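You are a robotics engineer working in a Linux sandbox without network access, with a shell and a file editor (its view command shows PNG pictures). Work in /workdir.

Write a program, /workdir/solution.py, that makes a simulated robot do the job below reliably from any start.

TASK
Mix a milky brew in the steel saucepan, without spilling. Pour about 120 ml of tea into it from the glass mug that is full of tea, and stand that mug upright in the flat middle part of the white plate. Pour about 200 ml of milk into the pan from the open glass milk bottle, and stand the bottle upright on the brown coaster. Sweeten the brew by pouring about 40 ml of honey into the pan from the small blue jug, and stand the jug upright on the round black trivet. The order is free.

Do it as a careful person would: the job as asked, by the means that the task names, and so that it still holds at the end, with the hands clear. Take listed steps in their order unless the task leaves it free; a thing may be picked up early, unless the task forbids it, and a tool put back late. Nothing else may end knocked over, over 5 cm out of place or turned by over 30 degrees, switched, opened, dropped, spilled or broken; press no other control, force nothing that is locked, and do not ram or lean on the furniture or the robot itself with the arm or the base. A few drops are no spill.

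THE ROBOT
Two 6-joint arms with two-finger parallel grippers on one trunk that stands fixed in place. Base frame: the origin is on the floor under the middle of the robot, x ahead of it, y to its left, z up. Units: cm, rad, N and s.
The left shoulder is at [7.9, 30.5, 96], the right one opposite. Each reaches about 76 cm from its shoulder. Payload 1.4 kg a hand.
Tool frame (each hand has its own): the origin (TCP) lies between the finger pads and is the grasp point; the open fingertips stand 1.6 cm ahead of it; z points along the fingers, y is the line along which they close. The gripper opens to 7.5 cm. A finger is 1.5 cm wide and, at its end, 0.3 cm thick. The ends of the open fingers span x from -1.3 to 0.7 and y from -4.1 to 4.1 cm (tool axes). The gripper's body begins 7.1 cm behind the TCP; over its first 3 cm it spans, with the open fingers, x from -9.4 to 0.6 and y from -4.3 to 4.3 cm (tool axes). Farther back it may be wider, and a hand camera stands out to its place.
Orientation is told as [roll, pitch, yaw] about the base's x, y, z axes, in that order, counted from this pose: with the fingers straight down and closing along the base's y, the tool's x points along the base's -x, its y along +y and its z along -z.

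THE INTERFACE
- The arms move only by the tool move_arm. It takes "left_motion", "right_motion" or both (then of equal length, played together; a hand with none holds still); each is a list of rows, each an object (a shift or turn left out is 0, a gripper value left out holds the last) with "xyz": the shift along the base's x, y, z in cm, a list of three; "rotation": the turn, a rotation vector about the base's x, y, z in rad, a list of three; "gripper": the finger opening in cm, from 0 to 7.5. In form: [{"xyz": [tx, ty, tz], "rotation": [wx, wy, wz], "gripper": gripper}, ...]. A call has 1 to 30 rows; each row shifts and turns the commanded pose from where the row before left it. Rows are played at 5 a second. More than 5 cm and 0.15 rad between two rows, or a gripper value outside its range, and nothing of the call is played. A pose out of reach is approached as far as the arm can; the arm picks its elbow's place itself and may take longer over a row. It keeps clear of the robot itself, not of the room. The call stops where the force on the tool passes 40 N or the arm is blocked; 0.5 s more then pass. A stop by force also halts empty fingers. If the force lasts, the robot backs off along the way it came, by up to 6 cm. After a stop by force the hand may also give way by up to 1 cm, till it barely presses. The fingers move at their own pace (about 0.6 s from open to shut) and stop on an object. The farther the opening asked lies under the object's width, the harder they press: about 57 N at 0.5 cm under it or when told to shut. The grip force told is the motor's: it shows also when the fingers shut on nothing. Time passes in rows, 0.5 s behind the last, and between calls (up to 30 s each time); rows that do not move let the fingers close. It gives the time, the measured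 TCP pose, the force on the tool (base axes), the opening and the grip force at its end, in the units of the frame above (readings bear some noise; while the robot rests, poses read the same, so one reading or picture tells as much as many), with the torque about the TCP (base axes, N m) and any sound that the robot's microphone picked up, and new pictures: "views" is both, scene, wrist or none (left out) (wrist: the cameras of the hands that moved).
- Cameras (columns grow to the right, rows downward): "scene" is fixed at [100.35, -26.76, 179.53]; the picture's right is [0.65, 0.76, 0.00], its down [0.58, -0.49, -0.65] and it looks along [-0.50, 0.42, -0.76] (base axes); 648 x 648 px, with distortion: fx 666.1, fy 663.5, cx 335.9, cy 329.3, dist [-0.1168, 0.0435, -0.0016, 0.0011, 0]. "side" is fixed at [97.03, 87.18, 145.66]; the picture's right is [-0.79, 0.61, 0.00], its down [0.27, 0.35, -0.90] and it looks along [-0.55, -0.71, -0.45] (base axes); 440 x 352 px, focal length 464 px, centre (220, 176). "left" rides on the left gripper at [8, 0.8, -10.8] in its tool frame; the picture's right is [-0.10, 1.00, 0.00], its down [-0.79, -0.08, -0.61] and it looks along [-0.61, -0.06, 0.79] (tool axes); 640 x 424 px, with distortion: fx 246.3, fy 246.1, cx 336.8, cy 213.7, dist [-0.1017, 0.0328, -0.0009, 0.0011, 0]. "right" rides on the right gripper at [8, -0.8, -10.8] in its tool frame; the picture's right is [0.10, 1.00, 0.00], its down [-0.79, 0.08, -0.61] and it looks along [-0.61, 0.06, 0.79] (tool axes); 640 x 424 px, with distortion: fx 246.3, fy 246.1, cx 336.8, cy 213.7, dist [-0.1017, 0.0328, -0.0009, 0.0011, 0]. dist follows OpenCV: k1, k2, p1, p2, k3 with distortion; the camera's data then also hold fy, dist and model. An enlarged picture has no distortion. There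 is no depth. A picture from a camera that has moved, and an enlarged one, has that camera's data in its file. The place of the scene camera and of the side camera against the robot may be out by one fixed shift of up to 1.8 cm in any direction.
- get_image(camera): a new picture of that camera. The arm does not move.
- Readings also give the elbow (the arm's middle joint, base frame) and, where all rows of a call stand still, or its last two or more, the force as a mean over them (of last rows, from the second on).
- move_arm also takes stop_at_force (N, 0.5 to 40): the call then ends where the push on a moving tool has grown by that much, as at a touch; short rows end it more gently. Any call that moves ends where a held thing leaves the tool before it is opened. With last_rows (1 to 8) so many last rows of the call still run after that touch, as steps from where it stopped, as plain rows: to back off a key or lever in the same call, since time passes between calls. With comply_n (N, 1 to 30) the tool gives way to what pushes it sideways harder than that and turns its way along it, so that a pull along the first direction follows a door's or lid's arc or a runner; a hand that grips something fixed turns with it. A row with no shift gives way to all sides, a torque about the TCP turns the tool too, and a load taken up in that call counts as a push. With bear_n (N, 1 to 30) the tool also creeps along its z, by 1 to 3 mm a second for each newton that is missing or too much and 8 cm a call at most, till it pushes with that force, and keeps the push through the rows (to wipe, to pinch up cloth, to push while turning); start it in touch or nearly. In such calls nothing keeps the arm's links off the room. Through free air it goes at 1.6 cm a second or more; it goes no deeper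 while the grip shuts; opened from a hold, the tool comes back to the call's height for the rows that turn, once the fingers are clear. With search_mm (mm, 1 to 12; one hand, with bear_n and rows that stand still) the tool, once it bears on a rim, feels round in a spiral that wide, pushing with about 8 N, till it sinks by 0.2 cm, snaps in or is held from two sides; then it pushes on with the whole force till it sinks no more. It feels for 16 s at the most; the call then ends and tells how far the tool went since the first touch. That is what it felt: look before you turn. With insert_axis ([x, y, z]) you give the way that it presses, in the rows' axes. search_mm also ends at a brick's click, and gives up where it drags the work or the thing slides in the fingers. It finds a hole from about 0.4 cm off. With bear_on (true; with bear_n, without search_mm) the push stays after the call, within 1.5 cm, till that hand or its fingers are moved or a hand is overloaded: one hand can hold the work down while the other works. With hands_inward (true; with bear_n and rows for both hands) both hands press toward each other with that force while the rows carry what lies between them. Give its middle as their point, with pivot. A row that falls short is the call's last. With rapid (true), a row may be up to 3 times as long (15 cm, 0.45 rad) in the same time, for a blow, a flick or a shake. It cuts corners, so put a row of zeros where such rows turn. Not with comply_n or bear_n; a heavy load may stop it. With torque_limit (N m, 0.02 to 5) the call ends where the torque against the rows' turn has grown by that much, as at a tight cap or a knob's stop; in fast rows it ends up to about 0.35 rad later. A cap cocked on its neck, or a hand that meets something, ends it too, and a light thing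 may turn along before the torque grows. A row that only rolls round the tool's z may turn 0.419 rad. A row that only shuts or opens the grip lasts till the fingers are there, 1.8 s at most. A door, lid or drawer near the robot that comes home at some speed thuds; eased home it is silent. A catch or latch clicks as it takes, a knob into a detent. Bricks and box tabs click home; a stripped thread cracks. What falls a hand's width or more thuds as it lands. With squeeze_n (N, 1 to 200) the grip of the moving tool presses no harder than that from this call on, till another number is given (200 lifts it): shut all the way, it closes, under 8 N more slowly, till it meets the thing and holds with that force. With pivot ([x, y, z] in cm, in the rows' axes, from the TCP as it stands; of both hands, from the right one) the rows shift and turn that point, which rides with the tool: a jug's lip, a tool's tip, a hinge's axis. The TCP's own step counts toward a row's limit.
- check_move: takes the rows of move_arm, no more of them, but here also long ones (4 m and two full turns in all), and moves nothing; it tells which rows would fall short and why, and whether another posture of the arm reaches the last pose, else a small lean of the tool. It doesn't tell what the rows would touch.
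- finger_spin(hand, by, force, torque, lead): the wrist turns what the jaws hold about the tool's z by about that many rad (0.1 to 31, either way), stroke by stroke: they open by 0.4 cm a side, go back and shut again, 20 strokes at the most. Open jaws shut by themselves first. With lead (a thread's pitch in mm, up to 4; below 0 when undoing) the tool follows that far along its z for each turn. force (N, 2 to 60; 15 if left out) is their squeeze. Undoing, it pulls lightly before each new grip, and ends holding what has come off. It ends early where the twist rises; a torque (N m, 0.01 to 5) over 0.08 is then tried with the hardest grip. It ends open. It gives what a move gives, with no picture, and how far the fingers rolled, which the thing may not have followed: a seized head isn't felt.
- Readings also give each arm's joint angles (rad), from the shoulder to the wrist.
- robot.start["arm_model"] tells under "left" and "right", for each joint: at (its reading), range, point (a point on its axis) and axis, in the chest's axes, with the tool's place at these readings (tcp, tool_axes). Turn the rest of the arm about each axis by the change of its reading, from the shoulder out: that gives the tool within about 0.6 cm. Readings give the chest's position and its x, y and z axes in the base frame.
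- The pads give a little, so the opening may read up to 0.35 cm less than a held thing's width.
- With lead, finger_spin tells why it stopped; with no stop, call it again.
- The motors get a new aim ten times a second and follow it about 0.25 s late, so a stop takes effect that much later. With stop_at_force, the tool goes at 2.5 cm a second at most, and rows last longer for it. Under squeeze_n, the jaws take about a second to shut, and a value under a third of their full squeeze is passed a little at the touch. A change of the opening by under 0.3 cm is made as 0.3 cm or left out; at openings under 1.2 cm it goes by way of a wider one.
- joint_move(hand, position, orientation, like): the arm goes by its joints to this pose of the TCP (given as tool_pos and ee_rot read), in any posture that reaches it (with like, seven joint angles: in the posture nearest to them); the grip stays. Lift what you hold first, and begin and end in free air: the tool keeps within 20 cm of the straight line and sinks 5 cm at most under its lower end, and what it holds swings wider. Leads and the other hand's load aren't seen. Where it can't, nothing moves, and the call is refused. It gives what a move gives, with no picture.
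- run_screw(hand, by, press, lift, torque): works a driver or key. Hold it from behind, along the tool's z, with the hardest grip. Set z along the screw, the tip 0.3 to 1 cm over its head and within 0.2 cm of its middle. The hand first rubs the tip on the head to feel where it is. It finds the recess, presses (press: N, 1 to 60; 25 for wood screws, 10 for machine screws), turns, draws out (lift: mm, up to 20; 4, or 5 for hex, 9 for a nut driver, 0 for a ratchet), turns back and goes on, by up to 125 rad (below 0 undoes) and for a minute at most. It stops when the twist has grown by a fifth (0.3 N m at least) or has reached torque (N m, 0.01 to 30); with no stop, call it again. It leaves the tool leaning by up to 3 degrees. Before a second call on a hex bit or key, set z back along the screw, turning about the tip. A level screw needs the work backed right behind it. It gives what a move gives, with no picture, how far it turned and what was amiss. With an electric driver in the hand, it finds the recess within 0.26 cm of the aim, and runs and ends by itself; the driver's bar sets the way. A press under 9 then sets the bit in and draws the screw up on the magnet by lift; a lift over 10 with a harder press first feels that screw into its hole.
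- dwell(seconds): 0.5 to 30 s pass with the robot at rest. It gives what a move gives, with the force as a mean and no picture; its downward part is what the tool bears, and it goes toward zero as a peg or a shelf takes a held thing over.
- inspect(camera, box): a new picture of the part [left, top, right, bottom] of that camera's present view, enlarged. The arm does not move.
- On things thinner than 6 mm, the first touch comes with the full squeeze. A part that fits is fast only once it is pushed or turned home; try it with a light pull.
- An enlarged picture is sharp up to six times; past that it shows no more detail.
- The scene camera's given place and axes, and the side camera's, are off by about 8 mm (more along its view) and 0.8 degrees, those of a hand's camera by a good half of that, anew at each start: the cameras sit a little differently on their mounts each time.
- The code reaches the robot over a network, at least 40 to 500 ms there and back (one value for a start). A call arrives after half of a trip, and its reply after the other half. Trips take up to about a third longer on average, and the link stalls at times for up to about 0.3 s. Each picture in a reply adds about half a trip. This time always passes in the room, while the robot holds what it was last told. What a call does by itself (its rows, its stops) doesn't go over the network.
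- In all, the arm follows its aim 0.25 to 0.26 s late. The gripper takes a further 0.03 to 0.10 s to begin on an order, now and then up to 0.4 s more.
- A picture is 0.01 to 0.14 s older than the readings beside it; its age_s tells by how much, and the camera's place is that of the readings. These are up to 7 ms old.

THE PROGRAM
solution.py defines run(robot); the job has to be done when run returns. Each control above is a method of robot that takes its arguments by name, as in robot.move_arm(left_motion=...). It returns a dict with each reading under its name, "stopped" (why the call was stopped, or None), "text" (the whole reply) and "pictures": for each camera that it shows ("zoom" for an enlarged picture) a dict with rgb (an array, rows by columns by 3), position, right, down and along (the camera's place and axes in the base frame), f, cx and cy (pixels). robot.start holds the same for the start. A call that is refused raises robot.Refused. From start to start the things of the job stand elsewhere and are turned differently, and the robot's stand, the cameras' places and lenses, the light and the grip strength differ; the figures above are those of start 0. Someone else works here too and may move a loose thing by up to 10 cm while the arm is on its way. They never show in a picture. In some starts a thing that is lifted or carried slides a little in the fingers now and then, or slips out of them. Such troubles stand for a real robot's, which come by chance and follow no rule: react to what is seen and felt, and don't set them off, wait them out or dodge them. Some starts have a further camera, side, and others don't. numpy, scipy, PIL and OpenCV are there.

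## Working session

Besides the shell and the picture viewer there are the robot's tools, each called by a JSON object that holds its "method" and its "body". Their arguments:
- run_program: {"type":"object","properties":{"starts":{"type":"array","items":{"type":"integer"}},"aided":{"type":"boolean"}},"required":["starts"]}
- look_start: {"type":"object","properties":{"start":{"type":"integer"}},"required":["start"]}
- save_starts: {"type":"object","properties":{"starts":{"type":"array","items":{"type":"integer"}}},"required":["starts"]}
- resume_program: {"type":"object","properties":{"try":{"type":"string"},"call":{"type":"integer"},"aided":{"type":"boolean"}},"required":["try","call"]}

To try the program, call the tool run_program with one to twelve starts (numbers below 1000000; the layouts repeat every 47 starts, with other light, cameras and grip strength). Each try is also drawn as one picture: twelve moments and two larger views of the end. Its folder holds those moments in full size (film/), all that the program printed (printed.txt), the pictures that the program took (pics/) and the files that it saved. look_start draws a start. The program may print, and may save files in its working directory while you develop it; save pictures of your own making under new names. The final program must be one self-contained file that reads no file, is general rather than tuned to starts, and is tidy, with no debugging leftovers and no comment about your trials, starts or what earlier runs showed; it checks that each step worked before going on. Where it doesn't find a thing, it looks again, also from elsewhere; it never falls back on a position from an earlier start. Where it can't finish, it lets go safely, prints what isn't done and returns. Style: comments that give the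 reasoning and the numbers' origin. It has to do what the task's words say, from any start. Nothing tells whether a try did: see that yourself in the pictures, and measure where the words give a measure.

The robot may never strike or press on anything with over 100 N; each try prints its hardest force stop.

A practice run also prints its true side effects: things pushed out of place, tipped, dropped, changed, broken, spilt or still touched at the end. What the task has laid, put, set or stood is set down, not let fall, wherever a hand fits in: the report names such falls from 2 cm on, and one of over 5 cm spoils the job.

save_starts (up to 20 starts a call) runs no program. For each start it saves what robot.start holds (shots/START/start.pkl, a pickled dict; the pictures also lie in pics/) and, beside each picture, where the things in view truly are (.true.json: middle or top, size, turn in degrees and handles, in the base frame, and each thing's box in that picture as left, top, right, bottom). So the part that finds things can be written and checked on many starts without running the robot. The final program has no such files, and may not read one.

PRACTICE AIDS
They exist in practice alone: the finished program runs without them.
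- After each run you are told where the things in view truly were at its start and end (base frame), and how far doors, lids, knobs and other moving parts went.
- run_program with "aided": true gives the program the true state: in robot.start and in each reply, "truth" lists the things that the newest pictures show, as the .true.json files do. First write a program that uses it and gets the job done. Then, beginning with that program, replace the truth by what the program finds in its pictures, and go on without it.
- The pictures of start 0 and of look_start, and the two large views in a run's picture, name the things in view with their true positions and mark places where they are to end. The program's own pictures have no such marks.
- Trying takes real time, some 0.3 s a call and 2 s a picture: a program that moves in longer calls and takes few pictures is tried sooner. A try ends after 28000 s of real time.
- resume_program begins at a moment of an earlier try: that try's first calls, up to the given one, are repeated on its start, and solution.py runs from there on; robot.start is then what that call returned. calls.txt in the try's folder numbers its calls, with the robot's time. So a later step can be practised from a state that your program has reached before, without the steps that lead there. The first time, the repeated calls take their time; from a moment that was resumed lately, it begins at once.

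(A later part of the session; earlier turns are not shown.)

{"method": "run_program", "body": {"starts": [32,38,40,118,119,120,121,122,123,98,152,153]}}

```text
start 32: the program ran to its end; ended at 716 s after 457 calls; force stops 0; side effects: none; picture: runs/036_start32/film.png
truly, at the start (base frame, cm): glass mug middle [51.1, -4.1, 96.1], turned -135.0 degrees; steel saucepan middle [57.0, 6.0, 96.2], turned -90.0 degrees; white plate top [46.1, -30.9, 90.8], turned 130.0 degrees; glass milk bottle middle [53.4, 39.3, 99.4], turned -74.0 degrees; coaster top [39.8, 22.4, 90.6], turned 111.0 degrees; milk jug middle [41.4, 5.3, 95.0], turned -110.0 degrees; trivet top [70.0, -8.0, 91.8], turned -90.0 degrees; coaster middle [39.8, 22.4, 90.3], turned 111.0 degrees; white plate middle [46.1, -30.9, 91.0], turned 130.0 degrees; teaspoon middle [45.0, -50.0, 90.7], turned 0.0 degrees; top drawer unit drawer middle [59.1, 15.0, 77.9], slid to 0.0 (shut 0.0, open 47.5); tea cupboard drawer middle [59.2, -47.5, 77.9], slid to 0.0 (shut 0.0, open 47.5); tea strainer middle [66.5, -35.0, 92.4], turned 82.0 degrees; second drawer unit drawer middle [59.1, 15.0, 63.5], slid to 0.0 (shut 0.0, open 47.5); trivet middle [70.0, -8.0, 90.9], turned -90.0 degrees
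truly, at the end (base frame, cm): glass mug middle [44.6, -31.0, 96.9], turned 165.0 degrees; steel saucepan middle [57.9, 5.8, 96.2], turned -85.0 degrees; white plate top [46.1, -30.9, 90.8], turned 130.0 degrees; glass milk bottle middle [40.0, 22.1, 100.0], turned -29.0 degrees; coaster top [40.0, 22.3, 90.6], turned 112.0 degrees; milk jug middle [72.2, -6.9, 96.8], turned 12.0 degrees; trivet top [70.0, -8.0, 91.8], turned -90.0 degrees; teaspoon middle [45.0, -50.0, 90.7], turned 0.0 degrees; coaster middle [40.0, 22.3, 90.3], turned 112.0 degrees; white plate middle [46.1, -30.9, 91.0], turned 130.0 degrees
truly, parts that move: top drawer unit drawer slides from 0 (shut) to 475 (open) mm: 0 at the start, 0 to 0 on the way, 0 at the end; tea cupboard drawer slides from 0 (shut) to 475 (open) mm: 0 at the start, 0 to 0 on the way, 0 at the end; second drawer unit drawer slides from 0 (shut) to 475 (open) mm: 0 at the start, 0 to 0 on the way, 0 at the end; cooktop plus key slides from 0 (shut) to 2 (open) mm: -0 at the start, -0 to -0 on the way, -0 at the end; cooktop minus key slides from 0 (shut) to 2 (open) mm: -0 at the start, -0 to -0 on the way, -0 at the end; cooktop power key slides from 0 (shut) to 2 (open) mm: -0 at the start, -0 to -0 on the way, -0 at the end
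jug onset 63.1 top 73.8; mug 205 -> 118 bias 5.0; Trouble: not where it was: pan
bottle 336 -> 195 bias 6.7; t 715 calls 457

start 38: the program ran to its end; ended at 656 s after 429 calls; force stops 0; side effects: none; picture: runs/036_start38/film.png
truly, at the start (base frame, cm): glass mug middle [51.1, -4.1, 96.1], turned -135.0 degrees; steel saucepan middle [57.0, 6.0, 96.2], turned -90.0 degrees; white plate top [47.9, -32.6, 90.8], turned 100.0 degrees; glass milk bottle middle [55.0, 43.7, 99.4], turned 54.0 degrees; coaster top [40.3, 47.9, 90.6], turned -80.0 degrees; milk jug middle [39.5, 20.2, 95.0], turned 93.0 degrees; trivet top [70.0, -8.0, 91.8], turned -90.0 degrees; coaster middle [40.3, 47.9, 90.3], turned -80.0 degrees; white plate middle [47.9, -32.6, 91.0], turned 100.0 degrees; teaspoon middle [45.0, -50.0, 90.7], turned 0.0 degrees; tea cupboard drawer middle [59.2, -47.5, 77.9], slid to 0.0 (shut 0.0, open 47.5); tea strainer middle [66.5, -35.0, 92.4], turned 82.0 degrees; top drawer unit drawer middle [59.1, 15.0, 77.9], slid to 0.0 (shut 0.0, open 47.5); cooktop plus key middle [67.8, 57.6, 95.8], slid to -0.0 (shut 0.0, open 0.2)
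truly, at the end (base frame, cm): glass mug middle [46.7, -32.4, 96.9], turned 158.0 degrees; steel saucepan middle [57.0, 6.0, 96.2], turned -90.0 degrees; white plate top [47.9, -32.6, 90.8], turned 100.0 degrees; glass milk bottle middle [40.8, 47.7, 100.0], turned -1.0 degrees; coaster top [40.4, 47.9, 90.6], turned -80.0 degrees; milk jug middle [71.7, -8.0, 96.8], turned 12.0 degrees; trivet top [70.0, -8.0, 91.8], turned -90.0 degrees; coaster middle [40.4, 47.9, 90.3], turned -80.0 degrees; teaspoon middle [45.0, -50.0, 90.7], turned 0.0 degrees; white plate middle [47.9, -32.6, 91.0], turned 100.0 degrees
truly, parts that move: tea cupboard drawer slides from 0 (shut) to 475 (open) mm: 0 at the start, 0 to 0 on the way, 0 at the end; top drawer unit drawer slides from 0 (shut) to 475 (open) mm: 0 at the start, 0 to 0 on the way, 0 at the end; cooktop plus key slides from 0 (shut) to 2 (open) mm: -0 at the start, -0 to -0 on the way, -0 at the end; second drawer unit drawer slides from 0 (shut) to 475 (open) mm: 0 at the start, 0 to 0 on the way, 0 at the end; cooktop minus key slides from 0 (shut) to 2 (open) mm: -0 at the start, -0 to -0 on the way, -0 at the end; cooktop power key slides from 0 (shut) to 2 (open) mm: -0 at the start, -0 to -0 on the way, -0 at the end; pan cupboard drawer slides from 0 (shut) to 475 (open) mm: 0 at the start, 0 to 0 on the way, 0 at the end
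jug onset 63.8 top 74.0; mug 203 -> 112 bias 4.9; Trouble: not where it was: pan
bottle 340 -> 204 bias 4.1; Trouble: not where it was: pan
t 656 calls 429

start 40: the program ran to its end; ended at 773 s after 395 calls; force stops 0; side effects: none; picture: runs/036_start40/film.png
truly, at the start (base frame, cm): glass mug middle [51.1, 5.9, 96.1], turned -135.0 degrees; steel saucepan middle [57.0, 16.0, 96.2], turned -90.0 degrees; white plate top [46.2, -19.1, 90.8], turned 98.0 degrees; glass milk bottle middle [53.8, 57.0, 99.4], turned 150.0 degrees; coaster top [41.1, 55.6, 90.6], turned 158.0 degrees; milk jug middle [41.4, 15.3, 95.0], turned -110.0 degrees; trivet top [70.0, 2.0, 91.8], turned -90.0 degrees; white plate middle [46.2, -19.1, 91.0], turned 98.0 degrees; teaspoon middle [45.0, -40.0, 90.7], turned 0.0 degrees; coaster middle [41.1, 55.6, 90.3], turned 158.0 degrees; top drawer unit drawer middle [59.1, 25.0, 77.9], slid to 0.0 (shut 0.0, open 47.5); tea cupboard drawer middle [59.2, -37.5, 77.9], slid to 0.0 (shut 0.0, open 47.5); tea strainer middle [66.5, -25.0, 92.4], turned 82.0 degrees; second drawer unit drawer middle [59.1, 25.0, 63.5], slid to 0.0 (shut 0.0, open 47.5); ginger slice middle [69.8, -49.2, 91.7], turned -90.0 degrees; ginger slice middle [68.2, -53.7, 91.7], turned -43.0 degrees
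truly, at the end (base frame, cm): glass mug middle [45.2, -18.5, 96.9], turned 151.0 degrees; steel saucepan middle [57.0, 16.0, 96.2], turned -90.0 degrees; white plate top [46.2, -19.1, 90.8], turned 98.0 degrees; glass milk bottle middle [41.0, 55.6, 100.0], turned -119.0 degrees; coaster top [41.3, 55.7, 90.6], turned 158.0 degrees; milk jug middle [72.4, 0.1, 96.8], turned -5.0 degrees; trivet top [70.0, 2.0, 91.8], turned -90.0 degrees; coaster middle [41.3, 55.7, 90.3], turned 158.0 degrees; teaspoon middle [45.0, -40.0, 90.7], turned 0.0 degrees
truly, parts that move: top drawer unit drawer slides from 0 (shut) to 475 (open) mm: 0 at the start, 0 to 0 on the way, 0 at the end; tea cupboard drawer slides from 0 (shut) to 475 (open) mm: 0 at the start, 0 to 0 on the way, 0 at the end; second drawer unit drawer slides from 0 (shut) to 475 (open) mm: 0 at the start, 0 to 0 on the way, 0 at the end; cooktop plus key slides from 0 (shut) to 2 (open) mm: -0 at the start, -0 to -0 on the way, -0 at the end; cooktop minus key slides from 0 (shut) to 2 (open) mm: -0 at the start, -0 to -0 on the way, -0 at the end; cooktop power key slides from 0 (shut) to 2 (open) mm: -0 at the start, -0 to -0 on the way, -0 at the end; pan cupboard drawer slides from 0 (shut) to 475 (open) mm: 0 at the start, 0 to 0 on the way, 0 at the end
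jug onset 63.9 top 74.8; mug 202 -> 114 bias 3.1; bottle 342 -> 201 bias 3.5; t 771 calls 395

start 118: the program ran to its end; ended at 803 s after 418 calls; force stops 0; side effects: none; picture: runs/036_start118/film.png
truly, at the start (base frame, cm): glass mug middle [51.1, 0.9, 96.1], turned -135.0 degrees; steel saucepan middle [57.0, 11.0, 96.2], turned -90.0 degrees; white plate top [44.9, -24.4, 90.8], turned 119.0 degrees; glass milk bottle middle [55.7, 38.5, 99.4], turned 114.0 degrees; coaster top [43.2, 45.5, 90.6], turned -13.0 degrees; milk jug middle [39.3, 20.9, 95.0], turned 92.0 degrees; trivet top [70.0, -3.0, 91.8], turned -90.0 degrees; white plate middle [44.9, -24.4, 91.0], turned 119.0 degrees; coaster middle [43.2, 45.5, 90.3], turned -13.0 degrees; teaspoon middle [45.0, -45.0, 90.7], turned 0.0 degrees; tea cupboard drawer middle [59.2, -42.5, 77.9], slid to 0.0 (shut 0.0, open 47.5); top drawer unit drawer middle [59.1, 20.0, 77.9], slid to 0.0 (shut 0.0, open 47.5); tea strainer middle [66.5, -30.0, 92.4], turned 82.0 degrees; second drawer unit drawer middle [59.1, 20.0, 63.5], slid to 0.0 (shut 0.0, open 47.5)
truly, at the end (base frame, cm): glass mug middle [44.4, -24.0, 96.9], turned 136.0 degrees; steel saucepan middle [57.0, 11.0, 96.2], turned -90.0 degrees; glass milk bottle middle [43.1, 45.6, 100.0], turned -169.0 degrees; coaster top [43.4, 45.6, 90.6], turned -13.0 degrees; milk jug middle [70.2, -3.2, 96.8], turned 10.0 degrees; trivet top [70.0, -3.0, 91.8], turned -90.0 degrees; coaster middle [43.4, 45.6, 90.3], turned -13.0 degrees; teaspoon middle [45.0, -45.0, 90.7], turned 0.0 degrees; white plate middle [44.9, -24.4, 91.0], turned 119.0 degrees
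truly, parts that move: tea cupboard drawer slides from 0 (shut) to 475 (open) mm: 0 at the start, 0 to 0 on the way, 0 at the end; top drawer unit drawer slides from 0 (shut) to 475 (open) mm: 0 at the start, 0 to 0 on the way, 0 at the end; second drawer unit drawer slides from 0 (shut) to 475 (open) mm: 0 at the start, 0 to 0 on the way, 0 at the end; cooktop plus key slides from 0 (shut) to 2 (open) mm: -0 at the start, -0 to -0 on the way, -0 at the end; cooktop minus key slides from 0 (shut) to 2 (open) mm: -0 at the start, -0 to -0 on the way, -0 at the end; cooktop power key slides from 0 (shut) to 2 (open) mm: -0 at the start, -0 to -0 on the way, -0 at the end
jug onset 63.2 top 74.1; Trouble: not where it was: pan
Trouble: the left hand stays 2.3 cm short of its aim
mug 210 -> 116 bias 2.8; bottle 336 -> 207 bias 3.5; t 801 calls 418

start 119: the program ran to its end; ended at 1091 s after 761 calls; force stops 0; side effects: milk jug tipped; spilled 42 ml or g; milk jug was dropped, not set down; something was spilt; picture: runs/036_start119/film.png
truly, at the start (base frame, cm): glass mug middle [51.1, -24.1, 96.1], turned -135.0 degrees; steel saucepan middle [57.0, -14.0, 96.2], turned -90.0 degrees; white plate top [48.0, -44.6, 90.8], turned 176.0 degrees; glass milk bottle middle [65.1, 12.2, 99.4], turned -17.0 degrees; coaster top [48.7, 26.9, 90.6], turned -31.0 degrees; milk jug middle [41.4, -14.7, 95.0], turned -110.0 degrees; trivet top [70.0, -28.0, 91.8], turned -90.0 degrees; coaster middle [48.7, 26.9, 90.3], turned -31.0 degrees; white plate middle [48.0, -44.6, 91.0], turned 176.0 degrees; cooktop plus key middle [67.8, 37.6, 95.8], slid to -0.0 (shut 0.0, open 0.2); top drawer unit drawer middle [59.1, -5.0, 77.9], slid to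 0.0 (shut 0.0, open 47.5); trivet middle [70.0, -28.0, 90.9], turned -90.0 degrees; cooktop minus key middle [67.8, 42.7, 95.8], slid to -0.0 (shut 0.0, open 0.2); pan cupboard drawer middle [59.2, 57.5, 77.9], slid to 0.0 (shut 0.0, open 47.5); tea strainer middle [66.5, -55.0, 92.4], turned 82.0 degrees; teaspoon middle [45.0, -70.0, 90.7], turned 0.0 degrees
truly, at the end (base frame, cm): glass mug middle [47.1, -44.8, 96.9], turned -177.0 degrees; steel saucepan middle [57.4, -14.1, 96.2], turned -88.0 degrees; white plate top [48.0, -44.6, 90.8], turned 175.0 degrees; glass milk bottle middle [65.1, 12.2, 99.4], turned -18.0 degrees; coaster top [48.7, 26.9, 90.6], turned -31.0 degrees; trivet top [70.0, -28.0, 91.8], turned -90.0 degrees; wooden spoon middle [78.0, 26.5, 90.8], turned 2.0 degrees; coaster middle [48.7, 26.9, 90.3], turned -31.0 degrees; cooktop plus key middle [67.8, 37.6, 95.8], slid to -0.0 (shut 0.0, open 0.2); top drawer unit drawer middle [59.1, -5.0, 77.9], slid to 0.0 (shut 0.0, open 47.5); dried flower middle [87.7, 2.3, 90.6], turned -90.0 degrees; cooktop minus key middle [67.8, 42.7, 95.8], slid to -0.0 (shut 0.0, open 0.2); dried flower middle [94.6, 2.8, 90.6], turned -90.0 degrees; second drawer unit drawer middle [59.1, -5.0, 63.5], slid to 0.0 (shut 0.0, open 47.5); white plate middle [48.0, -44.6, 91.0], turned 175.0 degrees; induction cooktop middle [81.5, 47.0, 92.9], turned -90.0 degrees
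truly, parts that move: cooktop plus key slides from 0 (shut) to 2 (open) mm: -0 at the start, -0 to -0 on the way, -0 at the end; top drawer unit drawer slides from 0 (shut) to 475 (open) mm: 0 at the start, 0 to 0 on the way, 0 at the end; cooktop minus key slides from 0 (shut) to 2 (open) mm: -0 at the start, -0 to -0 on the way, -0 at the end; pan cupboard drawer slides from 0 (shut) to 475 (open) mm: 0 at the start, 0 to 0 on the way, 0 at the end; second drawer unit drawer slides from 0 (shut) to 475 (open) mm: 0 at the start, 0 to 0 on the way, 0 at the end
Trouble: the jug slipped out of the left hand
Trouble: the mug has slid too far in the fingers, and is to be taken anew
mug 195 -> 117 bias 2.9; Traceback (most recent call last):
  File "solution.py", line 1464, in play
    reply = self.robot.move_arm(**{f"{self.hand}_motion": rows})
  File "solution.py", line 2273, in g
    if len(LOG)>760: raise RuntimeError('dev cap')
                     ^^^^^^^^^^^^^^^^^^^^^^^^^^^^^
RuntimeError: dev cap

start 120: the program ran to its end; ended at 513 s after 336 calls; force stops 0; side effects: none; picture: runs/036_start120/film.png
truly, at the start (base frame, cm): glass mug middle [51.1, 5.9, 96.1], turned -135.0 degrees; steel saucepan middle [57.0, 16.0, 96.2], turned -90.0 degrees; white plate top [44.6, -14.7, 90.8], turned -86.0 degrees; glass milk bottle middle [51.3, 52.6, 99.4], turned 76.0 degrees; coaster top [38.9, 48.4, 90.6], turned 173.0 degrees; milk jug middle [41.8, 20.5, 95.0], turned -85.0 degrees; trivet top [70.0, 2.0, 91.8], turned -90.0 degrees; coaster middle [38.9, 48.4, 90.3], turned 173.0 degrees; teaspoon middle [45.0, -40.0, 90.7], turned 0.0 degrees; white plate middle [44.6, -14.7, 91.0], turned -86.0 degrees; tea cupboard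 drawer middle [59.2, -37.5, 77.9], slid to 0.0 (shut 0.0, open 47.5); top drawer unit drawer middle [59.1, 25.0, 77.9], slid to 0.0 (shut 0.0, open 47.5); tea strainer middle [66.5, -25.0, 92.4], turned 82.0 degrees; second drawer unit drawer middle [59.1, 25.0, 63.5], slid to 0.0 (shut 0.0, open 47.5); ginger slice middle [69.8, -49.2, 91.7], turned -90.0 degrees; ginger slice middle [68.2, -53.7, 91.7], turned -43.0 degrees
truly, at the end (base frame, cm): glass mug middle [43.9, -14.1, 96.9], turned 136.0 degrees; steel saucepan middle [57.0, 16.0, 96.2], turned -90.0 degrees; white plate top [44.6, -14.7, 90.8], turned -86.0 degrees; glass milk bottle middle [39.5, 48.5, 100.0], turned 18.0 degrees; coaster top [39.3, 48.6, 90.6], turned 173.0 degrees; milk jug middle [72.4, 0.7, 96.8], turned 9.0 degrees; trivet top [70.0, 2.0, 91.8], turned -90.0 degrees; coaster middle [39.3, 48.6, 90.3], turned 173.0 degrees; teaspoon middle [45.0, -40.0, 90.7], turned 0.0 degrees
truly, parts that move: tea cupboard drawer slides from 0 (shut) to 475 (open) mm: 0 at the start, 0 to 0 on the way, 0 at the end; top drawer unit drawer slides from 0 (shut) to 475 (open) mm: 0 at the start, 0 to 0 on the way, 0 at the end; second drawer unit drawer slides from 0 (shut) to 475 (open) mm: 0 at the start, 0 to 0 on the way, 0 at the end; cooktop plus key slides from 0 (shut) to 2 (open) mm: -0 at the start, -0 to -0 on the way, -0 at the end; cooktop minus key slides from 0 (shut) to 2 (open) mm: -0 at the start, -0 to -0 on the way, -0 at the end; cooktop power key slides from 0 (shut) to 2 (open) mm: -0 at the start, -0 to -0 on the way, -0 at the end
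jug onset 65.4 top 75.9; mug 207 -> 114 bias 4.2; bottle 343 -> 234 bias 4.4; t 512 calls 336

start 121: the program ran to its end; ended at 679 s after 400 calls; force stops 0; side effects: none; picture: runs/036_start121/film.png
truly, at the start (base frame, cm): glass mug middle [51.1, 5.9, 96.1], turned -135.0 degrees; steel saucepan middle [57.0, 16.0, 96.2], turned -90.0 degrees; white plate top [49.0, -11.0, 90.8], turned -90.0 degrees; glass milk bottle middle [56.6, 57.9, 99.4], turned 28.0 degrees; coaster top [41.0, 54.6, 90.6], turned -71.0 degrees; milk jug middle [38.9, 28.9, 95.0], turned 100.0 degrees; trivet top [70.0, 2.0, 91.8], turned -90.0 degrees; teaspoon middle [45.0, -40.0, 90.7], turned 0.0 degrees; coaster middle [41.0, 54.6, 90.3], turned -71.0 degrees; white plate middle [49.0, -11.0, 91.0], turned -90.0 degrees; tea cupboard drawer middle [59.2, -37.5, 77.9], slid to 0.0 (shut 0.0, open 47.5); tea strainer middle [66.5, -25.0, 92.4], turned 82.0 degrees; ginger slice middle [69.8, -49.2, 91.7], turned -90.0 degrees; ginger slice middle [68.2, -53.7, 91.7], turned -43.0 degrees
truly, at the end (base frame, cm): glass mug middle [48.0, -10.6, 96.9], turned 160.0 degrees; steel saucepan middle [57.0, 16.0, 96.2], turned -90.0 degrees; white plate top [49.0, -11.0, 90.8], turned -90.0 degrees; glass milk bottle middle [41.6, 54.5, 100.0], turned -39.0 degrees; coaster top [41.1, 54.7, 90.6], turned -71.0 degrees; milk jug middle [71.2, 1.3, 96.8], turned 41.0 degrees; trivet top [70.0, 2.0, 91.8], turned -90.0 degrees; coaster middle [41.1, 54.7, 90.3], turned -71.0 degrees; teaspoon middle [45.0, -40.0, 90.7], turned 0.0 degrees
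truly, parts that move: tea cupboard drawer slides from 0 (shut) to 475 (open) mm: 0 at the start, 0 to 0 on the way, 0 at the end; top drawer unit drawer slides from 0 (shut) to 475 (open) mm: 0 at the start, 0 to 0 on the way, 0 at the end; second drawer unit drawer slides from 0 (shut) to 475 (open) mm: 0 at the start, 0 to 0 on the way, 0 at the end; cooktop plus key slides from 0 (shut) to 2 (open) mm: -0 at the start, -0 to -0 on the way, -0 at the end; cooktop minus key slides from 0 (shut) to 2 (open) mm: -0 at the start, -0 to -0 on the way, -0 at the end; cooktop power key slides from 0 (shut) to 2 (open) mm: -0 at the start, -0 to -0 on the way, -0 at the end
jug onset 61.8 top 72.5; mug 206 -> 119 bias 4.2; Trouble: not where it was: pan
bottle 348 -> 199 bias 2.7; Trouble: not where it was: pan
t 678 calls 400

start 122: the program ran to its end; ended at 570 s after 345 calls; force stops 0; side effects: none; picture: runs/036_start122/film.png
truly, at the start (base frame, cm): glass mug middle [46.1, -29.1, 96.1], turned -135.0 degrees; steel saucepan middle [52.0, -19.0, 96.2], turned -90.0 degrees; white plate top [44.0, -46.0, 90.8], turned -90.0 degrees; glass milk bottle middle [41.0, 22.5, 99.4], turned -61.0 degrees; coaster top [43.1, 8.9, 90.6], turned -117.0 degrees; milk jug middle [35.2, -17.3, 95.0], turned -2.0 degrees; trivet top [65.0, -33.0, 91.8], turned -90.0 degrees; white plate middle [44.0, -46.0, 91.0], turned -90.0 degrees; coaster middle [43.1, 8.9, 90.3], turned -117.0 degrees; cooktop plus key middle [62.8, 32.6, 95.8], slid to -0.0 (shut 0.0, open 0.2); cooktop minus key middle [62.8, 37.7, 95.8], slid to -0.0 (shut 0.0, open 0.2); teaspoon middle [40.0, -75.0, 90.7], turned 0.0 degrees; tea strainer middle [61.5, -60.0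, 92.4], turned 82.0 degrees; cooktop power key middle [62.8, 51.1, 95.8], slid to -0.0 (shut 0.0, open 0.2); pan cupboard drawer middle [54.2, 52.5, 77.9], slid to 0.0 (shut 0.0, open 47.5)
truly, at the end (base frame, cm): glass mug middle [43.0, -45.9, 96.9], turned -180.0 degrees; steel saucepan middle [52.2, -19.1, 96.2], turned -89.0 degrees; white plate top [44.0, -46.0, 90.8], turned -90.0 degrees; glass milk bottle middle [43.4, 8.9, 100.0], turned -140.0 degrees; coaster top [43.3, 9.1, 90.6], turned -117.0 degrees; milk jug middle [67.2, -32.4, 96.8], turned 12.0 degrees; trivet top [65.0, -33.0, 91.8], turned -90.0 degrees; white plate middle [44.0, -46.0, 91.0], turned -90.0 degrees
truly, parts that move: cooktop plus key slides from 0 (shut) to 2 (open) mm: -0 at the start, -0 to -0 on the way, -0 at the end; cooktop minus key slides from 0 (shut) to 2 (open) mm: -0 at the start, -0 to -0 on the way, -0 at the end; cooktop power key slides from 0 (shut) to 2 (open) mm: -0 at the start, -0 to -0 on the way, -0 at the end; pan cupboard drawer slides from 0 (shut) to 475 (open) mm: 0 at the start, 0 to 0 on the way, 0 at the end; top drawer unit drawer slides from 0 (shut) to 475 (open) mm: 0 at the start, 0 to 0 on the way, 0 at the end; second drawer unit drawer slides from 0 (shut) to 475 (open) mm: 0 at the start, 0 to 0 on the way, 0 at the end
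jug onset 64.9 top 75.1; mug 202 -> 120 bias 2.4; bottle 338 -> 198 bias 4.5; t 568 calls 345

start 123: the program ran to its end; ended at 668 s after 411 calls; force stops 0; side effects: none; picture: runs/036_start123/film.png
truly, at the start (base frame, cm): glass mug middle [51.1, -4.1, 96.1], turned -135.0 degrees; steel saucepan middle [57.0, 6.0, 96.2], turned -90.0 degrees; white plate top [43.2, -30.4, 90.8], turned -10.0 degrees; glass milk bottle middle [40.7, 30.7, 99.4], turned 42.0 degrees; coaster top [49.8, 46.7, 90.6], turned -179.0 degrees; milk jug middle [41.4, 5.3, 95.0], turned -110.0 degrees; trivet top [70.0, -8.0, 91.8], turned -90.0 degrees; teaspoon middle [45.0, -50.0, 90.7], turned 0.0 degrees; white plate middle [43.2, -30.4, 91.0], turned -10.0 degrees; coaster middle [49.8, 46.7, 90.3], turned -179.0 degrees; top drawer unit drawer middle [59.1, 15.0, 77.9], slid to 0.0 (shut 0.0, open 47.5); tea cupboard drawer middle [59.2, -47.5, 77.9], slid to 0.0 (shut 0.0, open 47.5)
truly, at the end (base frame, cm): glass mug middle [42.2, -30.0, 96.9], turned 164.0 degrees; steel saucepan middle [57.0, 6.0, 96.2], turned -90.0 degrees; white plate top [43.2, -30.4, 90.8], turned -10.0 degrees; glass milk bottle middle [50.2, 46.5, 100.0], turned 10.0 degrees; coaster top [49.9, 46.7, 90.6], turned -179.0 degrees; milk jug middle [72.2, -8.4, 96.8], turned 12.0 degrees; trivet top [70.0, -8.0, 91.8], turned -90.0 degrees; teaspoon middle [45.0, -50.0, 90.7], turned 0.0 degrees; white plate middle [43.2, -30.4, 91.0], turned -10.0 degrees; coaster middle [49.9, 46.7, 90.3], turned -179.0 degrees
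truly, parts that move: top drawer unit drawer slides from 0 (shut) to 475 (open) mm: 0 at the start, 0 to 0 on the way, 0 at the end; tea cupboard drawer slides from 0 (shut) to 475 (open) mm: 0 at the start, 0 to 0 on the way, 0 at the end; second drawer unit drawer slides from 0 (shut) to 475 (open) mm: 0 at the start, 0 to 0 on the way, 0 at the end; cooktop plus key slides from 0 (shut) to 2 (open) mm: -0 at the start, -0 to -0 on the way, -0 at the end; cooktop minus key slides from 0 (shut) to 2 (open) mm: -0 at the start, -0 to -0 on the way, -0 at the end; cooktop power key slides from 0 (shut) to 2 (open) mm: -0 at the start, -0 to -0 on the way, -0 at the end; pan cupboard drawer slides from 0 (shut) to 475 (open) mm: 0 at the start, 0 to 0 on the way, 0 at the end
jug onset 65.0 top 75.3; mug 208 -> 115 bias 5.8; bottle 341 -> 200 bias 4.5; t 666 calls 411

start 98: the program ran to its end; ended at 988 s after 473 calls; force stops 0; side effects: none; picture: runs/036_start98/film.png
truly, at the start (base frame, cm): glass mug middle [56.1, 10.9, 96.1], turned -135.0 degrees; steel saucepan middle [62.0, 21.0, 96.2], turned -90.0 degrees; white plate top [54.0, -12.3, 90.8], turned -3.0 degrees; glass milk bottle middle [60.0, 58.2, 99.4], turned 71.0 degrees; coaster top [45.4, 49.4, 90.6], turned -102.0 degrees; milk jug middle [44.3, 31.1, 95.0], turned 115.0 degrees; trivet top [75.0, 7.0, 91.8], turned -90.0 degrees; teaspoon middle [50.0, -35.0, 90.7], turned 0.0 degrees; coaster middle [45.4, 49.4, 90.3], turned -102.0 degrees; white plate middle [54.0, -12.3, 91.0], turned -3.0 degrees; tea cupboard drawer middle [64.2, -32.5, 77.9], slid to 0.0 (shut 0.0, open 47.5); top drawer unit drawer middle [64.1, 30.0, 77.9], slid to 0.0 (shut 0.0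, open 47.5); second drawer unit drawer middle [64.1, 30.0, 63.5], slid to 0.0 (shut 0.0, open 47.5); tea strainer middle [71.5, -20.0, 92.4], turned 82.0 degrees
truly, at the end (base frame, cm): glass mug middle [54.0, -14.0, 96.9], turned -103.0 degrees; steel saucepan middle [62.0, 21.0, 96.2], turned -90.0 degrees; white plate top [54.0, -12.3, 90.8], turned -3.0 degrees; glass milk bottle middle [45.5, 49.5, 100.0], turned 59.0 degrees; coaster top [45.4, 49.4, 90.6], turned -102.0 degrees; milk jug middle [74.4, 7.1, 96.8], turned -22.0 degrees; trivet top [75.0, 7.0, 91.8], turned -90.0 degrees; coaster middle [45.4, 49.4, 90.3], turned -102.0 degrees; teaspoon middle [50.0, -35.0, 90.7], turned 0.0 degrees
truly, parts that move: tea cupboard drawer slides from 0 (shut) to 475 (open) mm: 0 at the start, 0 to 0 on the way, 0 at the end; top drawer unit drawer slides from 0 (shut) to 475 (open) mm: 0 at the start, 0 to 0 on the way, 0 at the end; second drawer unit drawer slides from 0 (shut) to 475 (open) mm: 0 at the start, 0 to 0 on the way, 0 at the end; cooktop plus key slides from 0 (shut) to 2 (open) mm: -0 at the start, -0 to -0 on the way, -0 at the end; pan cupboard drawer slides from 0 (shut) to 475 (open) mm: 0 at the start, 0 to 0 on the way, 0 at the end
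Trouble: the mug has slid in the fingers
jug onset 63.8 top 74.4; mug 218 -> 120 bias 3.5; bottle 342 -> 196 bias 4.9; t 986 calls 473

start 152: the program ran to its end; ended at 719 s after 370 calls; force stops 0; side effects: none; picture: runs/036_start152/film.png
truly, at the start (base frame, cm): glass mug middle [56.1, 10.9, 96.1], turned -135.0 degrees; steel saucepan middle [62.0, 21.0, 96.2], turned -90.0 degrees; white plate top [51.6, -16.3, 90.8], turned 12.0 degrees; glass milk bottle middle [59.0, 49.0, 99.4], turned 93.0 degrees; coaster top [45.1, 47.2, 90.6], turned -106.0 degrees; milk jug middle [43.4, 30.5, 95.0], turned -81.0 degrees; trivet top [75.0, 7.0, 91.8], turned -90.0 degrees; teaspoon middle [50.0, -35.0, 90.7], turned 0.0 degrees; white plate middle [51.6, -16.3, 91.0], turned 12.0 degrees; coaster middle [45.1, 47.2, 90.3], turned -106.0 degrees; tea cupboard drawer middle [64.2, -32.5, 77.9], slid to 0.0 (shut 0.0, open 47.5); top drawer unit drawer middle [64.1, 30.0, 77.9], slid to 0.0 (shut 0.0, open 47.5); second drawer unit drawer middle [64.1, 30.0, 63.5], slid to 0.0 (shut 0.0, open 47.5); tea strainer middle [71.5, -20.0, 92.4], turned 82.0 degrees
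truly, at the end (base frame, cm): glass mug middle [50.7, -16.5, 96.9], turned 155.0 degrees; steel saucepan middle [61.9, 21.0, 96.2], turned -90.0 degrees; white plate top [51.6, -16.3, 90.8], turned 12.0 degrees; glass milk bottle middle [45.4, 46.9, 100.0], turned 121.0 degrees; coaster top [45.2, 47.3, 90.6], turned -107.0 degrees; milk jug middle [73.0, 7.4, 96.8], turned -40.0 degrees; trivet top [75.0, 7.0, 91.8], turned -90.0 degrees; coaster middle [45.2, 47.3, 90.3], turned -107.0 degrees; teaspoon middle [50.0, -35.0, 90.7], turned 0.0 degrees
truly, parts that move: tea cupboard drawer slides from 0 (shut) to 475 (open) mm: 0 at the start, 0 to 0 on the way, 0 at the end; top drawer unit drawer slides from 0 (shut) to 475 (open) mm: 0 at the start, 0 to 0 on the way, 0 at the end; second drawer unit drawer slides from 0 (shut) to 475 (open) mm: 0 at the start, 0 to 0 on the way, 0 at the end; cooktop plus key slides from 0 (shut) to 2 (open) mm: -0 at the start, -0 to -0 on the way, -0 at the end; cooktop minus key slides from 0 (shut) to 2 (open) mm: -0 at the start, -0 to -0 on the way, -0 at the end
mug 200 -> 130 bias -0.2; jug onset 66.2 top 76.9; bottle 338 -> 194 bias 4.1; t 717 calls 370

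start 153: the program ran to its end; ended at 938 s after 761 calls; force stops 0; side effects: milk jug tipped; spilled 11 ml or g; milk jug was dropped, not set down; something was spilt; picture: runs/036_start153/film.png
truly, at the start (base frame, cm): glass mug middle [56.1, 5.9, 96.1], turned -135.0 degrees; steel saucepan middle [62.0, 16.0, 96.2], turned -90.0 degrees; white plate top [54.0, -11.0, 90.8], turned -90.0 degrees; glass milk bottle middle [63.0, 46.7, 99.4], turned 179.0 degrees; coaster top [51.7, 49.6, 90.6], turned 19.0 degrees; milk jug middle [43.2, 19.7, 95.0], turned -90.0 degrees; trivet top [75.0, 2.0, 91.8], turned -90.0 degrees; teaspoon middle [50.0, -40.0, 90.7], turned 0.0 degrees; coaster middle [51.7, 49.6, 90.3], turned 19.0 degrees; white plate middle [54.0, -11.0, 91.0], turned -90.0 degrees; top drawer unit drawer middle [64.1, 25.0, 77.9], slid to 0.0 (shut 0.0, open 47.5); tea cupboard drawer middle [64.2, -37.5, 77.9], slid to 0.0 (shut 0.0, open 47.5); tea strainer middle [71.5, -25.0, 92.4], turned 82.0 degrees; second drawer unit drawer middle [64.1, 25.0, 63.5], slid to 0.0 (shut 0.0, open 47.5)
truly, at the end (base frame, cm): glass mug middle [52.9, -10.5, 96.9], turned 157.0 degrees; steel saucepan middle [62.0, 16.0, 96.2], turned -90.0 degrees; white plate top [54.0, -11.0, 90.8], turned -90.0 degrees; glass milk bottle middle [52.1, 49.5, 100.0], turned 113.0 degrees; coaster top [51.8, 49.6, 90.6], turned 18.0 degrees; milk jug middle [2.9, 46.6, 2.9], turned -172.0 degrees; trivet top [75.0, 2.0, 91.8], turned -90.0 degrees; teaspoon middle [50.0, -40.0, 90.7], turned 0.0 degrees; white plate middle [54.0, -11.0, 91.0], turned -90.0 degrees; coaster middle [51.8, 49.6, 90.3], turned 18.0 degrees
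truly, parts that move: top drawer unit drawer slides from 0 (shut) to 475 (open) mm: 0 at the start, 0 to 0 on the way, 0 at the end; tea cupboard drawer slides from 0 (shut) to 475 (open) mm: 0 at the start, 0 to 0 on the way, 0 at the end; second drawer unit drawer slides from 0 (shut) to 475 (open) mm: 0 at the start, 0 to 0 on the way, 0 at the end; cooktop plus key slides from 0 (shut) to 2 (open) mm: -0 at the start, -0 to -0 on the way, -0 at the end; cooktop power key slides from 0 (shut) to 2 (open) mm: -0 at the start, -0 to -0 on the way, -0 at the end; cooktop minus key slides from 0 (shut) to 2 (open) mm: -0 at the start, -0 to -0 on the way, -0 at the end
jug onset 63.4 top 73.8; Trouble: the jug slipped out of the right hand
mug 205 -> 121 bias 2.7; bottle 350 -> 200 bias 6.5; Traceback (most recent call last):
  File "solution.py", line 1600, in close
    reply = self.robot.inspect(camera=camera, box=self.expected(camera).box_round(points))
  File "solution.py", line 2273, in g
    if len(LOG)>760: raise RuntimeError('dev cap')
                     ^^^^^^^^^^^^^^^^^^^^^^^^^^^^^
RuntimeError: dev cap
```

```bash
cd /workdir/runs; grep -n "Trouble" 036_start119/out.txt | head; awk '/Trouble: the jug slipped/{exit} {print}' 036_start119/out.txt | tail -70 | cut -c1-200
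```

```text
46:Trouble: the jug slipped out of the left hand
178:Trouble: the mug has slid too far in the fingers, and is to be taken anew
   #1 t=2.8 left n=10 [26.04 29.95 99.67] F [ 2.4 -0.9 -0.6] w 7.5 0.0 
   #2 t=6.4 left n=14 [ 11.3   49.13 100.13] F [ 0.5 -0.6 -0.6] w 7.5 0.1 
   #3 t=9.2 right n=10 [ 26.03 -29.97  99.7 ] F [ 0.2 -1.5 -4.3] w 7.5 0.0 
   #4 t=12.8 right n=14 [ 11.11 -49.16 100.08] F [ 1.   2.  -0.4] w 7.5 0.0 
   #22 t=33.8 left n=18 [ 29.75  26.73 113.67] F [-1.2  2.1 -4.3] w 7.5 0.0 
   #23 t=38.3 right n=18 [ 29.6  -26.55 113.65] F [ 0.3 -1.3 -1.6] w 7.5 0.0 
resect by ['pan', 'jug', 'bottle', 'coaster', 'mug']
hand left [-1.19  0.32  3.78] [-4.36  0.96  0.07] [-13.51   2.91   3.59]
resect by ['trivet', 'plate', 'pan', 'jug', 'bottle', 'coaster', 'mug']
hand right [ 0.1  -0.4   2.17] [-2.68  1.18  0.09] [-12.65  -3.14   3.91]
resect by ['trivet', 'plate', 'pan', 'jug', 'bottle', 'coaster']
travel (-0.5, 3.0, 4.7) 1
   #39 t=53.2 left n=4 [ 30.2   26.09 113.69] F [-1.5  1.1 -1.9] w 7.5 0.1 
   #40 t=57.7 left n=18 [ 12.09  48.77 100.29] F [0.5 0.3 1.5] w 7.5 0.1 
travel (-0.5, 3.0, 5.0) 1
   #41 t=59.3 right n=4 [ 29.24 -27.16 113.96] F [1.4 1.2 2. ] w 7.5 0.0 
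   #42 t=63.8 right n=18 [ 10.72 -50.07 100.03] F [1.5 1.8 0.1] w 7.5 0.1 
errand jug 1.01 2.01 left 8.4 False [ 43.18 -12.16  90.  ]
   #44 t=81.5 left n=18 [ 30.46  25.88 113.53] F [0.6 0.2 0.4] w 7.5 0.0 
travel (-0.5, 3.0, 5.0) 1
   #45 t=85.9 left n=18 [ 42.75  -3.03 101.46] F [-4.7  1.6 -1. ] w 7.5 0.1 
   #47 t=88.2 left n=4 [ 43.11  -3.57 101.52] F [-1.2  0.8  0.8] w 7.5 0.0 
aim [-1.4  -0.93  0.9 ] [-0.98  0.32] -0.5395625999384018 1.08
   #49 t=91.1 left n=7 [ 41.58  -6.31 101.66] F [-0.1  1.3  1. ] w 7.5 0.0 
   #50 t=92.8 left n=4 [ 41.61  -6.24 101.09] F [ 4.3 -1.8  2. ] w 7.5 0.1 
   #51 t=94.4 left n=4 [ 41.58  -6.18 101.41] F [ 2.5 -1.4  0.3] w 7.5 0.1 
   #52 t=96.1 left n=4 [ 41.57  -6.11 101.56] F [ 2.7 -2.2 -1. ] w 7.5 0.1 
home [0.   0.14 0.15] [0.09 0.01] 1.07
   #54 t=98.9 left n=7 [ 41.55  -9.18 101.25] F [-3.9  3.3 -1.2] w 7.5 0.1 
   #55 t=100.6 left n=4 [ 41.68  -9.55 100.66] F [-2.2  2.4  0.5] w 7.5 0.1 
   #56 t=102.2 left n=4 [ 41.78  -9.56 100.43] F [-4.4  2.5 -0.3] w 7.5 0.0 
home [-0.2  -0.1  -0.02] [0.08 0.06] 1.08
   #58 t=105.0 left n=7 [ 42.14 -13.07  99.27] F [-2.5  4.  -0.5] w 7.5 0.1 
home [-0.13 -0.06  0.06] [0.01 0.11] 1.1
   #60 t=107.3 left n=4 [ 42.05 -13.21  99.33] F [-3.5  3.6 -0.6] w 7.5 0.0 
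   #61 t=109.1 left n=4 [ 42.12 -13.26  99.4 ] F [-3.5  3.7 -0.2] w 6.12 60.4 
shut jug 6.12
hold jug [-0.03 -0.16 -0.  ] [-0.   -0.28 -0.17] [0.7  0.44] 6.12
   #63 t=112.1 left n=8 [ 42.21 -13.39  99.55] F [ 1.  -0.7 -1.8] w 6.12 59.8 
   #64 t=114.8 left n=9 [ 42.06 -13.25 102.35] F [-1.3  1.  -6.2] w 6.12 59.8 
hold jug [-0.03 -0.16 -0.  ] [-0.   -0.28 -0.17] [0.79 0.77] 6.12
hold jug [-0.03 -0.16 -0.  ] [-0.   -0.28 -0.17] [0.78 0.77] 6.12
put jug [ 43.18 -12.16  90.  ] 2.01
travel (-0.5, 3.0, 1.1) 3
   #67 t=119.1 left n=8 [ 42.25 -13.34 114.7 ] F [-0.7 -0.5 -0.3] w 0.0 41.5 stopped in row 8 (left hand): the held thing left the tool; the commanded pose is now the measured one heard: thud stopped 
```

```bash
cd /workdir/runs; awk '/Trouble: the jug slipped/{exit} {print}' 036_start153/out.txt | tail -60 | cut -c1-200; cd ../dev; export OMP_NUM_THREADS=1 OPENBLAS_NUM_THREADS=1; timeout 400 python3 t76.py 036
```

```text
honey 72.7 73.8 0.93 0.1
jug onset 63.4 top 73.8
   #114 t=159.8 left n=6 [ 62.62  25.13 110.72] F [-11.6   1.8  -9.2] w 5.97 57.4 
   #116 t=163.9 left n=5 [ 62.79  25.09 109.68] F [-10.7   1.4  -8.2] w 5.97 56.9 
   #117 t=165.3 left n=4 [ 62.82  24.97 109.37] F [-4.2  0.3 -5.1] w 5.97 57.1 
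hold jug [-0.1  -0.12  0.1 ] [-0.05  0.01 -0.13] [0.78 0.76] 5.97
put jug [43.84 21.55 90.  ] 2.18
travel (-0.5, 3.0, 4.8) 3
   #119 t=167.2 left n=5 [ 62.83  25.05 111.43] F [-14.8   0.6 -11.6] w 5.97 56.7 
doubt mug side 0.69 [-0.01 -0.19 -0.  ] 0.95
  found (array([ 0.05, -0.09,  0.  ]), 1) 0.78
   #123 t=171.6 left n=16 [ 43.67  22.   111.22] F [ 3.4  1.8 -0.5] w 5.97 57.3 
   #125 t=175.2 left n=13 [ 43.07  21.88 103.09] F [-5.2  2.7 -6.3] w 5.97 57.1 
hold jug [-0.1  -0.12  0.1 ] [-0.05  0.01 -0.13] [0.69 0.64] 5.97
plumb held None
load side [0.15 0.03 0.1 ] [-1.61  2.09] [-0.36  0.18] 0.95
load shift [0.09 0.17 0.03]
   #130 t=177.4 left n=4 [ 43.03  21.71 103.09] F [-1.   0.5 -2.9] w 5.97 57.1 
   #131 t=179.4 left n=7 [43.09 21.66 99.38] F [ 6.4 -0.9 -0.5] w 5.97 56.2 
   #132 t=180.8 left n=4 [43.02 21.73 99.5 ] F [ 5.2 -1.3 -0.6] w 5.97 56.4 
   #133 t=183.3 left n=10 [42.8  21.71 98.96] F [2.2 0.4 4.6] w 5.97 56.5 
down [0.01 0.04 0.12] [-0.85  0.11] -0.6
   #134 t=184.9 left n=5 [42.8  21.73 98.99] F [-2.1  1.4 -1.4] w 5.97 56.2 
   #135 t=186.5 left n=4 [42.8  21.72 98.99] F [-1.4 -0.3 -0.7] w 7.49 0.1 
   #136 t=188.8 left n=9 [ 41.71  21.98 104.53] F [-5.3  1.6 -4.5] w 7.49 0.1 
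travel (-0.5, 3.0, 4.1) 1
   #137 t=191.4 left n=10 [ 29.96  26.47 113.83] F [ 1.3 -3.1  2.7] w 7.49 0.0 
   #138 t=195.6 left n=18 [ 11.33  49.41 100.04] F [3.3 0.9 2.3] w 7.49 0.0 
confirm jug scene [ 0.19 -0.24  0.  ] -1.3316101013517574 0.86
errand jug 0.3 0.3 right 8.4 False None
errand mug 1.5 0.1 left 6.0 True None
errand bottle 1.41 0.1 left 7.0 True None
   #141 t=228.6 right n=18 [ 29.57 -26.76 114.01] F [-0.1 -1.5 -2.1] w 7.49 0.1 
travel (0.1, 2.4, 5.0) 1
   #142 t=234.6 right n=27 [ 34.47  20.58 102.12] F [-1.5 -8.3 -1.3] w 7.49 0.1 
aim [-1.72  0.74  0.55] [ 0.87 -3.23] -1.2885578121377583 1.03
   #145 t=236.5 right n=4 [ 34.61  20.83 102.09] F [-0.8 -5.1 -2.1] w 7.49 0.0 
   #146 t=237.8 right n=4 [ 34.64  20.87 102.12] F [-1.2 -6.6 -1.1] w 7.49 0.1 
   #147 t=239.2 right n=4 [ 34.65  20.99 102.03] F [-1.7 -5.7 -1.1] w 7.49 0.0 
home [ 0.36 -0.08  0.1 ] [ 0.07 -0.12] 1.04
   #149 t=241.6 right n=8 [ 38.44  21.34 100.91] F [-0.3  2.3  0.5] w 7.49 0.1 
   #150 t=242.9 right n=4 [ 38.55  21.32 100.92] F [-0.6  0.   0.9] w 7.49 0.1 
   #151 t=244.3 right n=4 [ 38.82  21.23 100.98] F [-0.4  1.8  1.2] w 7.49 0.1 
   #152 t=245.7 right n=4 [ 38.71  21.05 100.2 ] F [-1.  -4.5 -1.1] w 7.49 0.0 
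   #153 t=247.1 right n=4 [ 38.69  21.07 100.34] F [-1.  -3.8 -1.2] w 7.49 0.1 
home [0.04 0.06 0.12] [-0.01 -0.13] 1.06
   #155 t=249.2 right n=7 [ 42.06  21.25 100.09] F [-3.8 -7.5  0.2] w 7.49 0.0 
   #156 t=250.6 right n=4 [42.23 21.48 99.64] F [-3.7 -6.5 -0.8] w 7.49 0.1 
home [0.02 0.04 0.08] [ 0.02 -0.01] 1.08
   #158 t=252.2 right n=4 [42.36 21.6  99.8 ] F [-1.9 -5.9 -0.1] w 7.49 0.1 
   #159 t=253.7 right n=4 [42.38 21.61 99.83] F [-3.5 -7.6  0.2] w 6.12 56.9 
shut jug 6.12
hold jug [ 0.  0. -0.] [0. 0. 0.] [0.71 0.67] 6.12
   #161 t=256.0 right n=7 [ 42.36  21.64 100.01] F [ 1.7  4.1 -1.8] w 6.12 56.6 
   #162 t=258.4 right n=9 [ 42.38  21.53 102.51] F [ 0.5  1.9 -5.8] w 6.12 56.4 
hold jug [ 0.  0. -0.] [0. 0. 0.] [0.71 0.68] 6.12
hold jug [ 0.  0. -0.] [0. 0. 0.] [0.72 0.69] 6.12
put jug [73.97  1.03 91.8 ] 0.19
travel (0.2, 1.0, 3.1) 3
   #165 t=261.0 right n=12 [ 39.71  17.71 112.87] F [ 0.6 -0.3 -0.2] w 0.0 40.5 stopped in row 8 (right hand): the held thing left the tool; the commanded pose is now the measured one stopped in row 8
036_start120 [105, 105] [69] poured 36
036_start121 [110, 110, 110, 111] [70] poured 40
036_start122 [109] [71, 72] poured 38
036_start152 [107, 107] [67] poured 40
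036_start153 [109, 108, 106] [71] poured 37
/036_start32 [112, 112, 112, 113] [67, 65] poured 46
/036_start38 [114, 114, 112, 114, 112] [75] poured 38
/036_start40 [110, 109, 109, 109] [69] poured 40
```

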